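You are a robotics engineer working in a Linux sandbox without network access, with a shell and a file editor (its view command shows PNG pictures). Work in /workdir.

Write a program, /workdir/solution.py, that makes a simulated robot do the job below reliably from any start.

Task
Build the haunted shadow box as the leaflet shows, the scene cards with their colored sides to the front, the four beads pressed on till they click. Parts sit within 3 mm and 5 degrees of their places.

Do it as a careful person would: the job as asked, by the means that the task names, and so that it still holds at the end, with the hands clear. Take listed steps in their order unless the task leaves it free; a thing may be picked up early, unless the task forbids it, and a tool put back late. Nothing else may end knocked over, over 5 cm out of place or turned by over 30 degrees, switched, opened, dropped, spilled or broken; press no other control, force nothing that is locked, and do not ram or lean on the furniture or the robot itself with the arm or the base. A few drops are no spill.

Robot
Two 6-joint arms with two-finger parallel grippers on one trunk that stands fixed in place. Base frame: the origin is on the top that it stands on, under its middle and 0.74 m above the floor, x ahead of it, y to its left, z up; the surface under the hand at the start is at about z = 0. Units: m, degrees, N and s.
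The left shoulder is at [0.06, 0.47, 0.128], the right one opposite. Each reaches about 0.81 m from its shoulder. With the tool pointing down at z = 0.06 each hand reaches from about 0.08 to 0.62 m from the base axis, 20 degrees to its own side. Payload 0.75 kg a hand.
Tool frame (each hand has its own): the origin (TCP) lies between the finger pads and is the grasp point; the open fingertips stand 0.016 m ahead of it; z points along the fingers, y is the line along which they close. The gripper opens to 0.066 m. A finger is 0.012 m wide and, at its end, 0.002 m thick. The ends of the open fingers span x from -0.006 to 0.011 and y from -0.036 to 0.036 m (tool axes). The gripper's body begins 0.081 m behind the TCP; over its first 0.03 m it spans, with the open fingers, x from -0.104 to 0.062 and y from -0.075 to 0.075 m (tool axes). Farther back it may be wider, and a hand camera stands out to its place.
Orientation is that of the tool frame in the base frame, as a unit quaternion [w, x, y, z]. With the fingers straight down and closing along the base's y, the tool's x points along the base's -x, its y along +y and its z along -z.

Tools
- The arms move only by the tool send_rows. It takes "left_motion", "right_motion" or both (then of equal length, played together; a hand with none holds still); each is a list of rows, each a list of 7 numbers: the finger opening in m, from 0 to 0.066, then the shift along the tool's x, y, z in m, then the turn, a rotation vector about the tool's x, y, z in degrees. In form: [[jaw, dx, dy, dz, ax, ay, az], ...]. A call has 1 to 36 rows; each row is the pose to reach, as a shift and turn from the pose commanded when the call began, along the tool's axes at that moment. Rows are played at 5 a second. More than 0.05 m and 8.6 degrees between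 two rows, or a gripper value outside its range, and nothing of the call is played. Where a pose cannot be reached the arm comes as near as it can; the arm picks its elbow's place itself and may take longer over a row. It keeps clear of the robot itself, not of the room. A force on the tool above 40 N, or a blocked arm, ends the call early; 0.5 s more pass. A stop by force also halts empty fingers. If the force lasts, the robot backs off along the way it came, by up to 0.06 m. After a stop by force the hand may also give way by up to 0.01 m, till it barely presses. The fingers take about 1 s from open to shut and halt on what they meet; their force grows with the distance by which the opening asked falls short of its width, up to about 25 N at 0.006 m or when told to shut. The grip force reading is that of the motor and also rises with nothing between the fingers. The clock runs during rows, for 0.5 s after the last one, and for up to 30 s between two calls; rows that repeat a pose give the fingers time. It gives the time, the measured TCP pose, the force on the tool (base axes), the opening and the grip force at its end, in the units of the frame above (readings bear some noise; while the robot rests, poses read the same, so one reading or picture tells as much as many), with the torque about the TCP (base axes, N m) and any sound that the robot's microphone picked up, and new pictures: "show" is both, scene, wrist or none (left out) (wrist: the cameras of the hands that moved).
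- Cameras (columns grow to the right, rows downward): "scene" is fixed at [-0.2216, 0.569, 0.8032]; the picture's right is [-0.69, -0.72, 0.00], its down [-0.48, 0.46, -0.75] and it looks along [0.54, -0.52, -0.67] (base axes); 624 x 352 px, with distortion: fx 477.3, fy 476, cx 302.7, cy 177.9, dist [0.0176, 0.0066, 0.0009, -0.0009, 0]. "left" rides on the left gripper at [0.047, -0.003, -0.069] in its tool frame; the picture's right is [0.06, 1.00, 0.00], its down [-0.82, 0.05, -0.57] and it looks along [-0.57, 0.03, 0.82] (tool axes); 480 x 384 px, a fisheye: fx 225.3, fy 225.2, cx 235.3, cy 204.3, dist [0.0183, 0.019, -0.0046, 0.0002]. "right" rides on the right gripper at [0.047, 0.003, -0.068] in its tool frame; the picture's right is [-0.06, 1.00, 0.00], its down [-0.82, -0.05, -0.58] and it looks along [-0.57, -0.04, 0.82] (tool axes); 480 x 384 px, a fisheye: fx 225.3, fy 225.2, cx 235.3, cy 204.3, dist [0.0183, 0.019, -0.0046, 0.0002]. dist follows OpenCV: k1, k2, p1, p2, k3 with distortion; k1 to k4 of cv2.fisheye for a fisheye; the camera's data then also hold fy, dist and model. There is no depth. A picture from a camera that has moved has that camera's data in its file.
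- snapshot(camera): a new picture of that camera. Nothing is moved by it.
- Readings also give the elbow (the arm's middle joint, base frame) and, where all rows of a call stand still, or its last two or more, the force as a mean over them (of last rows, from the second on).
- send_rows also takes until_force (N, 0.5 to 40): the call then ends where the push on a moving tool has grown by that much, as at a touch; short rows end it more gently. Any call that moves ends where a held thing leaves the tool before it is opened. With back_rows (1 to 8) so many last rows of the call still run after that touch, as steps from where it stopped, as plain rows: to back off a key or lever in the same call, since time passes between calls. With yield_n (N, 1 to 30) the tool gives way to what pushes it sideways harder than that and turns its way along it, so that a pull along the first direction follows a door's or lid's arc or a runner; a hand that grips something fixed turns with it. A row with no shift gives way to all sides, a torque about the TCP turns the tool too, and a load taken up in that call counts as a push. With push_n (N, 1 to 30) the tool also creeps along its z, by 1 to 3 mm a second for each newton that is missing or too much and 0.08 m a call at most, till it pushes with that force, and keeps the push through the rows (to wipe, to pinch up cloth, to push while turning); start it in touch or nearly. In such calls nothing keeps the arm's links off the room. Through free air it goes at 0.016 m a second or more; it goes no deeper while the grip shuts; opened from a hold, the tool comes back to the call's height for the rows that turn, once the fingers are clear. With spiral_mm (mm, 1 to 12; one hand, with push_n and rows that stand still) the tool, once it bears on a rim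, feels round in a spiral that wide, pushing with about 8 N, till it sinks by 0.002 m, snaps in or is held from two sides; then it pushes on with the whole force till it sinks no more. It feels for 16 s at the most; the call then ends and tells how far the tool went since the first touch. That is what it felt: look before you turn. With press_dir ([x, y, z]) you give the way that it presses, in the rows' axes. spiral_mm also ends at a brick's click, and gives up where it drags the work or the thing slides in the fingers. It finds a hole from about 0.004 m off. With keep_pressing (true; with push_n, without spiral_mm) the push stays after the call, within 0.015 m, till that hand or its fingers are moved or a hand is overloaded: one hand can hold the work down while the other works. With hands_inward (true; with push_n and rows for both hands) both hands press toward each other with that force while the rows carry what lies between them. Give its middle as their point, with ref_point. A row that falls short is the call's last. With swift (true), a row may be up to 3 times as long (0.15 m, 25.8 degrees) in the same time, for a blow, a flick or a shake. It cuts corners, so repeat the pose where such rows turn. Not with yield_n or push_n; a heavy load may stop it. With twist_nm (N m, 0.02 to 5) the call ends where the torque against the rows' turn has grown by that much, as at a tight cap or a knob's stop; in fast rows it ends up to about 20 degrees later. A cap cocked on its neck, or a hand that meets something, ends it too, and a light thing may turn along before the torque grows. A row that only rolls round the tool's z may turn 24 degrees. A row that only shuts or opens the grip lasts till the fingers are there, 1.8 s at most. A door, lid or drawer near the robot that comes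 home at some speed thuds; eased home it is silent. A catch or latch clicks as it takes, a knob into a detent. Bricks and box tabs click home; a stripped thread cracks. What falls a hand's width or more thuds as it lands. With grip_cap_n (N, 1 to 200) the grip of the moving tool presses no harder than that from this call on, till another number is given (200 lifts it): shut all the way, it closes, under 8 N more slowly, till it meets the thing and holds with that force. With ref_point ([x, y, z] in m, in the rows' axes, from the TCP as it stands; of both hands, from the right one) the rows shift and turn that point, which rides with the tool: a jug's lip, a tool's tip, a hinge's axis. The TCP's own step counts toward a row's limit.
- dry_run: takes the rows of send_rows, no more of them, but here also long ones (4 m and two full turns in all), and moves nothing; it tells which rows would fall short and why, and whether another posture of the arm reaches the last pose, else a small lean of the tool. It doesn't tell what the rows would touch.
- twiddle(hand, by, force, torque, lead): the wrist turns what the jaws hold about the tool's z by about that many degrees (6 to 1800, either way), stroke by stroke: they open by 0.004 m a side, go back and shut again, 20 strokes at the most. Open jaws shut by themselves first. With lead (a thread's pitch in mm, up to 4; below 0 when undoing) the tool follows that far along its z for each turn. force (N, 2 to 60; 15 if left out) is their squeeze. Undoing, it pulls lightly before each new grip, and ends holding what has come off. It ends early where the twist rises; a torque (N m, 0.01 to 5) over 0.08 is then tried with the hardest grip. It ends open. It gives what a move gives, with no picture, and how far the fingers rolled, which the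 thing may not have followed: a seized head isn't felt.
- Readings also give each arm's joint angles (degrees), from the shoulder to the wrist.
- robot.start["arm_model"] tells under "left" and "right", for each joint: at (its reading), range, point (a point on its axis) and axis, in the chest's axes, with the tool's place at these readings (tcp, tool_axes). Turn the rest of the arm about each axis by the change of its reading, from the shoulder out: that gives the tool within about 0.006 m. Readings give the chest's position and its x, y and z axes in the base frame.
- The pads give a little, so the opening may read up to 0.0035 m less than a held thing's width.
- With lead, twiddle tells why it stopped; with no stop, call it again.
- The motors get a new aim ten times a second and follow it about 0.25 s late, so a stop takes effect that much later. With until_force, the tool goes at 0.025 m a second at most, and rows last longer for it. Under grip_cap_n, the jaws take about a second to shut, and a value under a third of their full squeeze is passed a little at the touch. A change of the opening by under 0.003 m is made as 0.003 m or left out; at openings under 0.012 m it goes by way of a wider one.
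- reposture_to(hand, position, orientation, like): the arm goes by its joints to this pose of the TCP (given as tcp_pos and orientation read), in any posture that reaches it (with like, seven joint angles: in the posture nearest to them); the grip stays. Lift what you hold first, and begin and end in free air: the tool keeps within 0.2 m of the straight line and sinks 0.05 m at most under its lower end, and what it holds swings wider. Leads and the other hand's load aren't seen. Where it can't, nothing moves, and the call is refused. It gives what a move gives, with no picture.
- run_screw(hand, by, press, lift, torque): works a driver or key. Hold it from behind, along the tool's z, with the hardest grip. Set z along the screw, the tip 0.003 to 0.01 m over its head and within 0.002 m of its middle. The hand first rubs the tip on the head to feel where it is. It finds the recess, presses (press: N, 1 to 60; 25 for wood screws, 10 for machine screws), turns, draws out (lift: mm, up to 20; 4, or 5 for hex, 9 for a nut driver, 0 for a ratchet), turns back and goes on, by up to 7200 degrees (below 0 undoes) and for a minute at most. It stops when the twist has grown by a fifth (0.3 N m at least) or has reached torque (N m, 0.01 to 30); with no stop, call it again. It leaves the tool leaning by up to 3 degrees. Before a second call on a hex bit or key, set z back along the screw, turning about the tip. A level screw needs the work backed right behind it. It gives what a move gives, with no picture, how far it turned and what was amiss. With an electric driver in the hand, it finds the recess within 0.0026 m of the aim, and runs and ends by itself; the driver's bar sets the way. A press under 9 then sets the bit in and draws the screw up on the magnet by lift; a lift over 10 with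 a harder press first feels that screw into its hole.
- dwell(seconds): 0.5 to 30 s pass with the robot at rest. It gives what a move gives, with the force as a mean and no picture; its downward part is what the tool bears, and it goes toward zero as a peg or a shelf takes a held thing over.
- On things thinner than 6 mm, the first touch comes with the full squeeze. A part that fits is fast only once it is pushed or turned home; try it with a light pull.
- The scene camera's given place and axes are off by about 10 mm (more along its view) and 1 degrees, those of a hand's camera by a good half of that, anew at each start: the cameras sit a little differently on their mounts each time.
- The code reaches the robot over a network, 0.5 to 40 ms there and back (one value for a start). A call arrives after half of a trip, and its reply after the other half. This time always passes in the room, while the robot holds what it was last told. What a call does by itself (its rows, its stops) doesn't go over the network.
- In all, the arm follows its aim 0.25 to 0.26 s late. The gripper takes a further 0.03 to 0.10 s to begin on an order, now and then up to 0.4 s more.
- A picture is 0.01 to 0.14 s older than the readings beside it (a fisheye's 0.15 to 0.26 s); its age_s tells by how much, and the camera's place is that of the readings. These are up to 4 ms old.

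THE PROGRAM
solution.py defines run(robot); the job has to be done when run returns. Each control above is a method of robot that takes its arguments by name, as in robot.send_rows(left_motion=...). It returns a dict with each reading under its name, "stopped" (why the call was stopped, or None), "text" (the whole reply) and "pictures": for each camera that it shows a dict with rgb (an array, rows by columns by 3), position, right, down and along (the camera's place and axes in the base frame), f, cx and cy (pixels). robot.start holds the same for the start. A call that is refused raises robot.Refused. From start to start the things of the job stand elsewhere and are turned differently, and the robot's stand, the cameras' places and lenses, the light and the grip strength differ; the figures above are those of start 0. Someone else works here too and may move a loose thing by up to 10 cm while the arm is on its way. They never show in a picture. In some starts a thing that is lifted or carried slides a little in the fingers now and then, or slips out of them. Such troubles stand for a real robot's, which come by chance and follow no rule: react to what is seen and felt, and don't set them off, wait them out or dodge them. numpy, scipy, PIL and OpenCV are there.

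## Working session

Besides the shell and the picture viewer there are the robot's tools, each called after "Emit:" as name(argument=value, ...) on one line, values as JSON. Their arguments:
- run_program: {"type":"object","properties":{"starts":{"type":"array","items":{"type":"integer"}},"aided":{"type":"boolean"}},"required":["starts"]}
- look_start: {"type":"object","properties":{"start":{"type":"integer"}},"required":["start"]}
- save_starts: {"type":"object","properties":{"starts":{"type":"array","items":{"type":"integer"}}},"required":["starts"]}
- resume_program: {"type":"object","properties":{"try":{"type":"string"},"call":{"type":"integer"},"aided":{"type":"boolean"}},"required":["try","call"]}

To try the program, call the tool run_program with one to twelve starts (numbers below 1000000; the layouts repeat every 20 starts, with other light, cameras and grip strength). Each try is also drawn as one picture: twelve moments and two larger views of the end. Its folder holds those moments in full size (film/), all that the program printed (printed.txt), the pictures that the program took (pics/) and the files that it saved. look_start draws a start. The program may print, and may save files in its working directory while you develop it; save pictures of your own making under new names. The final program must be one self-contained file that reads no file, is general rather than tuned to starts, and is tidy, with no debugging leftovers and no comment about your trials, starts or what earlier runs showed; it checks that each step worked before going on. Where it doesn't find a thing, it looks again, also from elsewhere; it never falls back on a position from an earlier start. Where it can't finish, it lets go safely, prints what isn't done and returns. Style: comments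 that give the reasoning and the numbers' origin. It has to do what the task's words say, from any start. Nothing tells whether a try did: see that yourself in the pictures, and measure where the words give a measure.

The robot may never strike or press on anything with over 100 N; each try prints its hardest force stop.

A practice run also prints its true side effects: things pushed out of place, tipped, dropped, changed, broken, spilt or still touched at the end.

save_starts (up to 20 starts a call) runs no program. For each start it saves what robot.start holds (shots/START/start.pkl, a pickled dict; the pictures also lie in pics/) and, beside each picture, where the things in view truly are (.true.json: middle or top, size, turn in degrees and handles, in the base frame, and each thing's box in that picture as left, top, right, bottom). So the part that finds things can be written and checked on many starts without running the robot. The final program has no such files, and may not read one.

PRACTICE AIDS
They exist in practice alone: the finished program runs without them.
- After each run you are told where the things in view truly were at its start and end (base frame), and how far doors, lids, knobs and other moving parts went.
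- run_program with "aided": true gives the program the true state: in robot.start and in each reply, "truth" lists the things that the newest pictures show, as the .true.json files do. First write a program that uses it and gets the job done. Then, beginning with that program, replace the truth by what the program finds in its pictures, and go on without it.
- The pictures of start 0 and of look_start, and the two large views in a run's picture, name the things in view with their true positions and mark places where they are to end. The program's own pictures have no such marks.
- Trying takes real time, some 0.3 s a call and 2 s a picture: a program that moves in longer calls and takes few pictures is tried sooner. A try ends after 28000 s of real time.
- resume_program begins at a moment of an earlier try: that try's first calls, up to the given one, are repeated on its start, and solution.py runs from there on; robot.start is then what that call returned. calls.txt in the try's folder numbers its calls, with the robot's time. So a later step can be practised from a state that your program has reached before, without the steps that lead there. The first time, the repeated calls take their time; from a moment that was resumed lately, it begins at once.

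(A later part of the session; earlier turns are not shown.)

```bash
cd /workdir/dev && cat e_arm.py
```

```text
from c_parts import *
from d_vision import *

# The arm as its motors reckon it (from robot.start["arm_model"]). Joints: waist, shoulder, elbow,
# forearm roll, wrist pitch, tool roll.
UPPER_ARM, FOREARM, HAND = np.array([59.55, 0, 300]), 300, 199.8
# The limits keep off the stops, off a straight wrist, and off an elbow so straight that a millimetre of
# reach takes more than a degree.
JOINT_LOW = np.array([-120, -80, 28, -120, 12, -172])
JOINT_HIGH = np.array([120, 67, 170, 120, 123, 172])
FOREARM_HULL = Hulls(box((-38, -38, -330), (38, 38, 30)))
ELBOW_HULL = Hulls(box((-16, -62, 240), (85, 62, 320)))
OPEN = 66
DOWN = np.diag([-1.0, 1, -1])
PAD = np.array([3.3, 0, 11.5])  # the fingers toe in, so they grip just behind their tips
TOE_IN = 0.1
EMPTY = 0.9  # shut on nothing the opening reads 0, on the thinnest part 1.9

# How the true arm differs from that: mean and spread of six joint offsets, of the shift and tilt of the
# arm's foot, of the shift and turn of the tool, of three joints' give under load, and of two links' lengths.
FLAW_MEAN = np.array([0, 0, 0, 0, 0, 0, -3.5, 0, -1.5, 0, 0, 0, 0.2, 0, -0.5, 0, -0.2, 0, 0.1, -0.6, 1, 0, 0])
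FLAW_SPREAD = np.array([1.5, 1, 1, 3, 2.5, 3.5, 2.5, 2.5, 2, 0.3, 0.4, 0.05, 0.4, 0.4, 0.6, 0.2, 0.2, 0.2, 0.6, 1, 3, 1.5, 1.5])

# How far each joint rests from its command: a constant, sag per load, and friction, plain and per load.
LAG_MEAN = np.array([(0, 0, -0.2, 0), (0, 1.35, -0.05, -0.87), (0.05, 1.5, -0.18, -0.62), (0, 3, -0.08, 0), (0, 3, -0.12, 0), (0, 0, -0.33, 0)])
LAG_SPREAD = np.array([(0.03, 0, 0.05, 0), (0.2, 0.4, 0.1, 0.2), (0.15, 0.4, 0.08, 0.1), (0.05, 2, 0.05, 0), (0.1, 2, 0.05, 0),
                       (0.08, 0, 0.08, 0)])

# Degrees that each joint gives per N m, from pressing the fingers on the table.
GIVE = np.array([0.2, 0.2, 0.2, 1.1, 1.1, 1.1])


class Setback(Exception):
    """A step didn't go as planned. The job takes stock and goes on from how things are."""


def links(shoulder, q, stretch=(0, 0)):
    """The tool's pose, and the load that the arm's weight puts on each joint (in about 10 N m)."""
    r0 = turn(q[0] * Z)
    r1 = r0 @ turn(q[1] * Y)
    r2 = r1 @ turn(q[2] * Y)
    r3 = r2 @ turn(q[3] * Z)
    r5 = r3 @ turn(q[4] * Y) @ turn(q[5] * Z)
    upper, fore, hand = r1 @ UPPER_ARM * (1 + stretch[0] / 306), r2[:, 2] * (FOREARM + stretch[1]), r5[:, 2] * HAND
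    moments = np.array([0 * hand, 2.2 * upper + 1.3 * fore + hand / 2, 1.3 * fore + hand / 2, hand / 2, hand / 2, 0 * hand])
    axes = np.array([Z, r0[:, 1], r0[:, 1], r2[:, 2], r3[:, 1], Z])
    return pose(shoulder + upper + fore + hand, r5), (axes[:, 1] * moments[:, 0] - axes[:, 0] * moments[:, 1]) / 1000


def joints(shoulder, tool):
    """Joint angles for a tool pose, with the elbow up."""
    wrist = tool[:3, 3] - HAND * tool[:3, 2] - shoulder
    upper, bend = norm(UPPER_ARM), np.arctan2(UPPER_ARM[0], UPPER_ARM[2])
    elbow = np.arccos(np.clip((wrist @ wrist - upper ** 2 - FOREARM ** 2) / (2 * upper * FOREARM), -1, 1))
    lean = np.arctan2(norm(wrist[:2]), wrist[2]) - np.arctan2(FOREARM * np.sin(elbow), upper + FOREARM * np.cos(elbow))
    q = np.degrees([np.arctan2(wrist[1], wrist[0]), lean - bend, elbow + bend])
    r = (turn(q[0] * Z) @ turn((q[1] + q[2]) * Y)).T @ tool[:3, :3]
    return np.r_[q, np.degrees([np.arctan2(r[1, 2], r[0, 2]), np.arccos(np.clip(r[2, 2], -1, 1)), np.arctan2(r[2, 1], -r[2, 0])])]


def within_limits(q, margin=0):
    return (q > JOINT_LOW + margin).all() and (q < JOINT_HIGH - margin).all()


class Arm:
    """An arm with its hand and camera. Poses given to it are true ones: it makes up for the flaws that the
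    pictures have shown, and for the joints' sag and friction, which it learns as it moves."""

    def __init__(self, robot, name):
        self.robot, self.name = robot, name
        self.side = 1 if name == "left" else -1
        self.shoulder = np.array([60, 470 * self.side, 128.0])
        self.flaws, self.nudge = FLAW_MEAN.copy(), np.eye(4)
        self.lag, self.lag_doubt = LAG_MEAN.copy(), np.array([np.diag(s ** 2) for s in LAG_SPREAD])
        self.tool = Node("palm", np.eye(4), None, palm_shape())
        self.fingers = [Node("finger", np.eye(4), self.tool, finger_shape(side)) for side in (-1, 1)]
        self.camera = Node("camera", np.eye(4), self.tool)
        self.pinch = Node("pinch", pose(PAD), self.tool)
        self.command, self.adrift, self.jaw, self.held, self.other = None, True, OPEN, None, None
        self.snaps, self.retreat = 0, []
        self.read(robot.start)

    def true_pose(self, q, flaws=None):
        f = self.flaws if flaws is None else flaws
        load = links(self.shoulder, q)[1]
        tool = links(np.zeros(3), q + f[:6] + load * f[[18, 18, 19, 20, 20, 20]], f[21:23])[0]
        return pose(self.shoulder) @ twist(f[6:12]) @ tool @ twist(f[12:18])

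    def flaw_effects(self):
        back = inverse(self.true_pose(self.q))
        return np.array([twist_of(back @ self.true_pose(self.q, self.flaws + step)) / 0.01
                         for step in 0.01 * np.eye(len(self.flaws))]).T

    def solve(self, target, rounds=4):
        """The joint readings at which the tool truly is at the target."""
        target = target @ inverse(self.nudge)
        guess = target
        for _ in range(rounds):
            guess = guess @ inverse(self.true_pose(joints(self.shoulder, guess))) @ target
        return joints(self.shoulder, guess)

    def reaches(self, target, margin=0):
        return within_limits(self.solve(target), margin)

    def leaning(self, target):
        """The target, with the fingers leaning away from the shoulder as far as it takes to reach it."""
        axis = unit(np.cross(target[:3, 3] - self.shoulder, Z))
        for angle in range(0, 70, 3):
            leant = pose(target[:3, 3], turn(axis * angle) @ target[:3, :3])
            if self.reaches(leant, 5):
                return leant
        return target

    def read(self, reply):
        self.reply = reply
        w, x, y, z = reply[self.name + "_orientation"]
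        read = pose(1000 * np.array(reply[self.name + "_tcp_pos"]), Rotation.from_quat([x, y, z, w]).as_matrix())
        # The joint angles are given to 0.1 degrees and pin the tool's turn better than its quaternion does.
        angles = np.array(reply[self.name + "_joint angles"])[[0, 1, 3, 4, 5, 6]] * np.array([-self.side, 1, 1] * 2)[[0, 1, 2, 3, 4, 0]]
        read = read @ pose(rotation=turn(0.5 * turn_of(inverse(read) @ links(self.shoulder, angles)[0])))
        self.q = joints(self.shoulder, read)
        self.opening = 1000 * reply[self.name + "_opening"]
        self.tool.local = self.true_pose(self.q) @ self.nudge
        for finger, side in zip(self.fingers, (-1, 1)):
            finger.local = pose(side * self.opening / 2 * Y)

    def here(self):
        return self.tool.local.copy()

    def lag_terms(self, q, way):
        load = links(self.shoulder, q)[1]
        return np.array([np.ones(6), load, way, way * np.abs(load)]).T

    def learn_lag(self, terms, lag, noise):
        for j in np.flatnonzero(np.abs(terms[:, 2]) == 1):
            doubt = self.lag_doubt[j]
            doubt[0, 0] += 0.015 ** 2
            gain = doubt @ terms[j] / (terms[j] @ doubt @ terms[j] + noise ** 2)
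            self.lag[j] += gain * np.clip(lag[j] - self.lag[j] @ terms[j], -0.5, 0.5)
            doubt -= np.outer(gain, terms[j] @ doubt)

    def call(self, control, **arguments):
        """A stop makes the pose that each arm has reached its new command."""
        try:
            reply = getattr(self.robot, control)(**arguments)
        except self.robot.Refused as refusal:
            self.command, self.adrift = links(self.shoulder, self.q)[0], True
            raise Setback(f"the {self.name} arm refused a move: {refusal}") from refusal
        self.snaps += sum(line.startswith("heard") and "snap" in line for line in reply["text"].splitlines())
        for arm in (self, self.other):
            arm.read(reply)
            if reply["stopped"]:
                arm.command, arm.adrift = links(arm.shoulder, arm.q)[0], True
        if reply["stopped"]:
            raise Setback(f"the {self.name} arm {reply['stopped']}")

    def anchor_command(self):
        """Rows count from the commanded pose, which no reading tells; only reposture_to sets it outright."""
        q = self.q - (self.lag * self.lag_terms(self.q, np.zeros(6))).sum(1)
        self.command, self.adrift = links(self.shoulder, q)[0], False
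        self.call("reposture_to", hand=self.name, position=(self.command[:3, 3] / 1000).tolist(),
                  orientation=np.roll(Rotation.from_matrix(self.command[:3, :3]).as_quat(), 1).tolist(),
                  like=list(self.reply[self.name + "_joint angles"]))

    def send(self, commands):
        """Play commanded poses, in as many rows and calls as it takes."""
        poses = [self.command]
        for command in commands:
            step = twist_of(inverse(poses[-1]) @ command)
            parts = int(max(norm(step[:3]) / 48, norm(step[3:]) / 8.3)) + 1
            poses += [poses[-1] @ twist(step * k / parts) for k in range(1, parts + 1)]
        for first in range(1, len(poses), 36):
            batch = poses[first:first + 36]
            rows = [[self.jaw / 1000, *(twist_of(inverse(self.command) @ p) / [1000, 1000, 1000, 1, 1, 1]).tolist()] for p in batch]
            self.command = batch[-1]
            self.call("send_rows", **{self.name + "_motion": rows})

    def hand_hulls(self, jaw, part=None, grasp=None):
        """The hand's bodies in the tool's frame, with a part held by a grasp (the tool in the part's frame)."""
        hulls = [finger.shape.hulls.moved(pose(side * jaw / 2 * Y)) for finger, side in zip(self.fingers, (-1, 1))]
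        return Hulls.join(hulls + [self.tool.shape.hulls] + ([part.shape.hulls.moved(inverse(grasp))] if part else []))

    def grasp(self):
        return inverse(self.pinch.local @ self.held.local)

    def load(self):
        if self.held:
            return self.hand_hulls(self.opening, self.held, self.grasp())
        return self.hand_hulls(max(self.opening, self.jaw))

    def body(self, q, hand):
        """The bodies of the hand with what it carries and, last, of the forearm and the elbow, at these joint readings."""
        tool = self.true_pose(q)
        forearm = pose(tool[:3, 3] - HAND * tool[:3, 2], turn(q[0] * Z) @ turn((q[1] + q[2]) * Y))
        upper_arm = pose(self.shoulder, turn(q[0] * Z) @ turn(q[1] * Y))
        return Hulls.join([hand.moved(tool), FOREARM_HULL.moved(forearm), ELBOW_HULL.moved(upper_arm)])

    def levers(self, q, point):
        """How a point that rides with the tool shifts, and how the tool turns, per degree of each joint."""
        poses = [self.true_pose(q + step) @ pose(point) for step in np.vstack([np.zeros(6), 0.01 * np.eye(6)])]
        return np.array([np.r_[p[:3, 3] - poses[0][:3, 3], turn_of(p @ inverse(poses[0]))] for p in poses[1:]]).T / 0.01

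    def follow(self, path, rest=1, free=True):
        """Go along joint readings, a row each. Each joint's command leads it by the joint's friction."""
        commands, start, last = [self.command], self.q, self.q
        for q in path:
            terms = self.lag_terms(q, np.clip((q - last) / 0.02, -1, 1))
            aim, last = q - (self.lag * terms).sum(1), q
            commands.append(links(self.shoulder, aim)[0])
        self.send(commands[1:] + commands[-1:] * rest)
        if free and not self.adrift:
            self.learn_lag(terms * (np.abs(last - start) > 0.15)[:, None], self.q - aim, 0.25)

    def line(self, target, step, start=None):
        """Joint readings along a straight line, eased at both ends. The tool rolls whichever way round
        keeps its joint off the stop."""
        start = self.here() if start is None else start
        change = inverse(start) @ target
        axis = np.cross(Z, change[:3, 2])
        swing = unit(axis) * np.degrees(np.arctan2(norm(axis), change[2, 2]))
        roll = turn_of(turn(-swing) @ change[:3, :3])[2]
        for roll in (roll, roll - np.sign(roll) * 360):
            length = max(norm(change[:3, 3]) / step, np.hypot(norm(swing), roll) / min(6.5, step / 3))
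            if length > 2.5:
                speed = np.r_[0.4, np.ones(int(np.ceil(length - 0.8))), 0.4]
            else:
                speed = np.ones(max(1, int(np.ceil(length))))
            path = np.array([self.solve(start @ pose(t * change[:3, 3], turn(t * swing) @ turn(t * roll * Z)))
                             for t in np.cumsum(speed) / speed.sum()])
            if np.abs(np.diff(np.r_[self.solve(start)[5], path[:, 5]])).max() < 90 and within_limits(path[-1], -1.5):
                return list(path)
        raise Setback(f"the {self.name} arm cannot reach {np.round(target[:3, 3])}")

    def move(self, *targets, step=32, jaw=None, rest=1, free=True):
        """Straight lines through the targets, at step mm a row."""
        if jaw is not None:
            self.jaw = jaw
        if norm((targets[-1] - self.here())[:3, 3]) > 100:
            self.nudge = np.eye(4)
        path, start = [], self.true_pose(self.q) @ self.nudge
        for target in targets:
            path, start = path + self.line(target, step, start), target
        self.follow(path, rest, free)

    def settle(self, target, point, within=0.5, tries=5):
        """Correct the pose until a point that rides with the tool is that near, seen from above, to where the
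        target puts it. The big joints stick and jump, so the wrist makes up the last 2.5 mm."""
        for _ in range(tries):
            miss = np.r_[apply(target, point) - apply(self.here(), point), turn_of(target @ inverse(self.here()))]
            if norm(miss[:2]) > 2.5 or abs(miss[2]) > 2.5 or norm(miss[3:]) > 1.5:
                self.move(target, step=8)
            elif norm(miss[:2]) > within or abs(miss[5]) > 0.8 * within + 0.1:
                levers = self.levers(self.q, point)[[0, 1, 5], 3:]
                self.follow([self.q + np.r_[0, 0, 0, np.linalg.solve(levers.T @ levers + 0.02 * np.eye(3), levers.T @ miss[[0, 1, 5]])]])
            else:
                break

    def press(self, target, point, force):
        """Go to the target and lean on it with a force at a point that rides with the tool. The joints are
        springs: each is told to go past by what it gives under its share of the force."""
        q = self.solve(target)
        torque = force @ np.degrees(self.levers(q, point)[:3]) / 1000
        self.follow(np.linspace(self.q, q + GIVE * torque, 5)[1:], rest=2, free=False)

    def relax(self):
        """Stay here and take the strain off the joints."""
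        self.follow([self.q], free=False)

    def set_jaw(self, jaw):
        self.jaw = jaw
        self.send([self.command] * 2)

    def view(self, picture=None):
        picture = picture or self.robot.snapshot(camera=self.name)["pictures"][self.name]
        view = View(picture, self.camera)
        view.own = {self.tool, *self.fingers}
        return view

    def mask_fingers(self, view):
        for finger, side in zip(self.fingers, (-1, 1)):
            view.cover(apply(finger.world(), FINGER * [1, side, 1]), 2)
        return view

    def find_camera(self):
        """The camera sits some millimetres off its stated place; the fingers in its picture tell where."""
        picture = self.robot.start["pictures"][self.name]
        axes = np.array([picture["right"], picture["down"], picture["along"]], float).T
        stated = pose(1000 * np.array(picture["position"]), Rotation.from_matrix(axes).as_matrix())
        self.camera.local = inverse(links(self.shoulder, self.q)[0]) @ stated
        covariance, view = variances([6, 6, 6, 0.5, 0.5, 0.5]), self.view(picture)
        fit = Fit([view], self.fingers, [self.camera], covariance, [])
        self.camera.local = candidates([view], self.fingers, self.camera, covariance, [])[0]
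        fit.run()
        for jaw in (36, 16):
            self.set_jaw(jaw)
            fit = Fit([self.view()], self.fingers, [self.camera], fit.covariance, []).run((3, 2, 1.5))
        self.jaw = OPEN
```

```bash
cd /workdir && grep -n -B14 -A3 "stopped in row 14" runs/022_start0/dbg.txt | cut -c1-230 | head -40; for s in 0 1 3; do grep -A1 "meet the robot" runs/022_start$s/dbg.txt | cut -c1-260; done
```

```text
703-  [468] fit pics [188] base:0.90/335 candle:0.96/27 pumpkin:0.97/33 rack:0.86/35 wall:0.68/119 wall:0.74/106 blue card:0.79/52 purple card:0.61/61 black card:0.95/20 green card:0.92/91 white card:0.68/63 tray:0.85/13 roof:0.88
704-  [469] t=1313.7 left rows 8 at [366.4 207.5 219.6] err [   7.35 -161.66  -65.28] rot 25.66 F [ 4.6 -5.1  2.5] jaw 65.9 
705-  [470] t=1316.8 right rows 11 at [ 301.1 -110.8  238.2] err [-0.45 -2.62 -1.01] rot 0.15 F [-4.6 -3.9 -3.1] jaw 65.9 
706-  [471] fit pics [189] base:0.90/266 candle:0.67/3 pumpkin:1.00/30 rack:0.87/47 wall:0.72/144 wall:0.73/146 blue card:0.90/60 purple card:0.62/60 black card:0.81/81 green card:0.77/90 white card:0.49/90 tray:0.33/6 roof:0.72/1
707-       palm [ 0.51 -0.4  -0.3   0.11  0.08  0.12] +- [1.51 1.1  0.42 0.06 0.07 0.18]
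708-dbg [(np.float64(0.47), array([230., -84.,  22.])), (np.float64(0.46), array([341.,  56.,  36.])), (np.float64(0.4), array([228., -48.,  21.])), (np.float64(0.39), array([314.,  74.,  20.]))]
709-  [472] t=1323.1 left rows 8 at [365.8 209.7 218.5] err [   6.83 -159.52  -66.36] rot 25.71 F [ 4.6 -4.1  1.6] jaw 65.9 
710-  [473] t=1327.2 right rows 13 at [212.5 -77.7  91.1] err [-0.17 -0.58  1.13] rot 0.39 F [ 2.6  4.9 -0.7] jaw 65.9 
711-  [474] fit pics [190] base:0.98/88 pumpkin:0.93/28 rack:1.00/9 wall:0.00/2 purple card:1.00/8 white card:0.33/3 tray:1.00/11
712-  [475] t=1330.3 left rows 8 at [366.9 208.9 218. ] err [   7.91 -160.42  -66.86] rot 25.59 F [ 5.4 -3.6  1.6] jaw 65.9 
713-  [476] t=1336.7 right rows 25 at [ 186.6 -109.4   70.9] err [1.15 0.18 0.48] rot 0.4 F [ 0.6  3.6 -0.8] jaw 65.9 
714-  [477] fit pics [191] base:0.92/218 candle:0.85/27 pumpkin:0.85/33 rack:0.60/5 black card:1.00/10 tray:0.78/46 candle:0.91/33 roof:0.83/116 bead:0.89/28 bead:0.93/27 bead:0.81/26 bead:1.00/1 cat:0.92/36 bat:0.71/48
715-dbg 0.3857142857142857 [0.34 0.31 0.28 0.28 0.31 0.14 0.02 0.24 0.24 0.27 0.26 0.33 0.39 0.28 0.3  0.31 0.29 0.26 0.2  0.22 0.28] [230.41 -75.93  17.73] [ 0.54 -0.83 -0.13]
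716-  [478] t=1347.9 right rows 33 at [ 357.1 -358.5  284.2] err [-1.79  0.43 -0.78] rot 0.29 F [1.2 1.  2.6] jaw 65.9 
717:[479] send_rows: stopped in row 14 (left hand): the force on the tool passed its limit at 41 N (the readings are from after the stop); the commanded pose is now the measured one | left joints allow a turn about the tool's z of
718:ghost: the left arm stopped in row 14 (left hand): the force on the tool passed its limit at 41 N (the readings are from after the stop); the commanded pose is now the measured one
719-  [480] t=1357.5 left rows 27 at [332.5  90.2 173.8] err [ 3.62  3.48 19.97] rot 2.98 F [ 1.2 -2.  -1.8] jaw 65.9 contact
720-STEP find ghost [480] pic 192  
721-  [482] t=1361.4 left rows 12 at [359.8 369.6 285.1] err [0.75 0.4  0.24] rot 0.29 F [ 4.2 -1.4  2.3] jaw 65.9 
[448] send_rows: None | left hand out of reach, approached as far as the arm can: row 7 (row 7: the arm would meet the robot's body; short by 0.006 m and 8.0 degrees) left joints allow a turn about the tool's z of: [30.0, 0.0] 
  [448] t=1254.3 left rows 11 at [ 87.1 336.6  89.2] err [  1.67 -16.74  -1.84] rot 26.42 F [ 1.1 -3.7  0.4] jaw 65.9 
[202] send_rows: None | left hand out of reach, approached as far as the arm can: row 20 (row 20: the arm would meet the robot's body; short by 0.013 m and 1.0 degrees) left joints allow a turn about the tool's z of: [30.0, 0.0] 
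  [202] t=468.7 left rows 21 at [112.5 357.7 101.6] err [ 4.48 -3.98 19.38] rot 1.8 F [ 1.1 -1.1  0.6] jaw 65.6 
--
[234] send_rows: None | left hand out of reach, approached as far as the arm can: row 10 (row 10: the arm would meet the robot's body; short by 0.015 m and 1.0 degrees) left joints allow a turn about the tool's z of: [0.0, -120.0] 
  [234] t=566.1 left rows 11 at [184.2 538.8 104.1] err [17.71  1.36 35.91] rot 2.19 F [1.7 0.4 0.8] jaw 65.6 
[228] send_rows: None | left hand out of reach, approached as far as the arm can: row 22 (row 22: the arm would meet the robot's body; short by 0.003 m and 0.0 degrees) left joints allow a turn about the tool's z of: [0.0, -30.0] 
  [228] t=568.2 left rows 23 at [157.1 391.7  91. ] err [ 5.14 -0.81 10.17] rot 1.07 F [ 1.6 -1.2  1.7] jaw 66.0 
--
[230] send_rows: None | left hand out of reach, approached as far as the arm can: row 4 (row 4: the arm would meet the robot's body; short by 0.015 m and 0.0 degrees) left joints allow a turn about the tool's z of: [0.0, 0.0] 
  [230] t=574.2 left rows 5 at [126.  379.9  95.7] err [25.61  3.93 13.09] rot 1.53 F [3.6 1.8 0. ] jaw 66.0 
```

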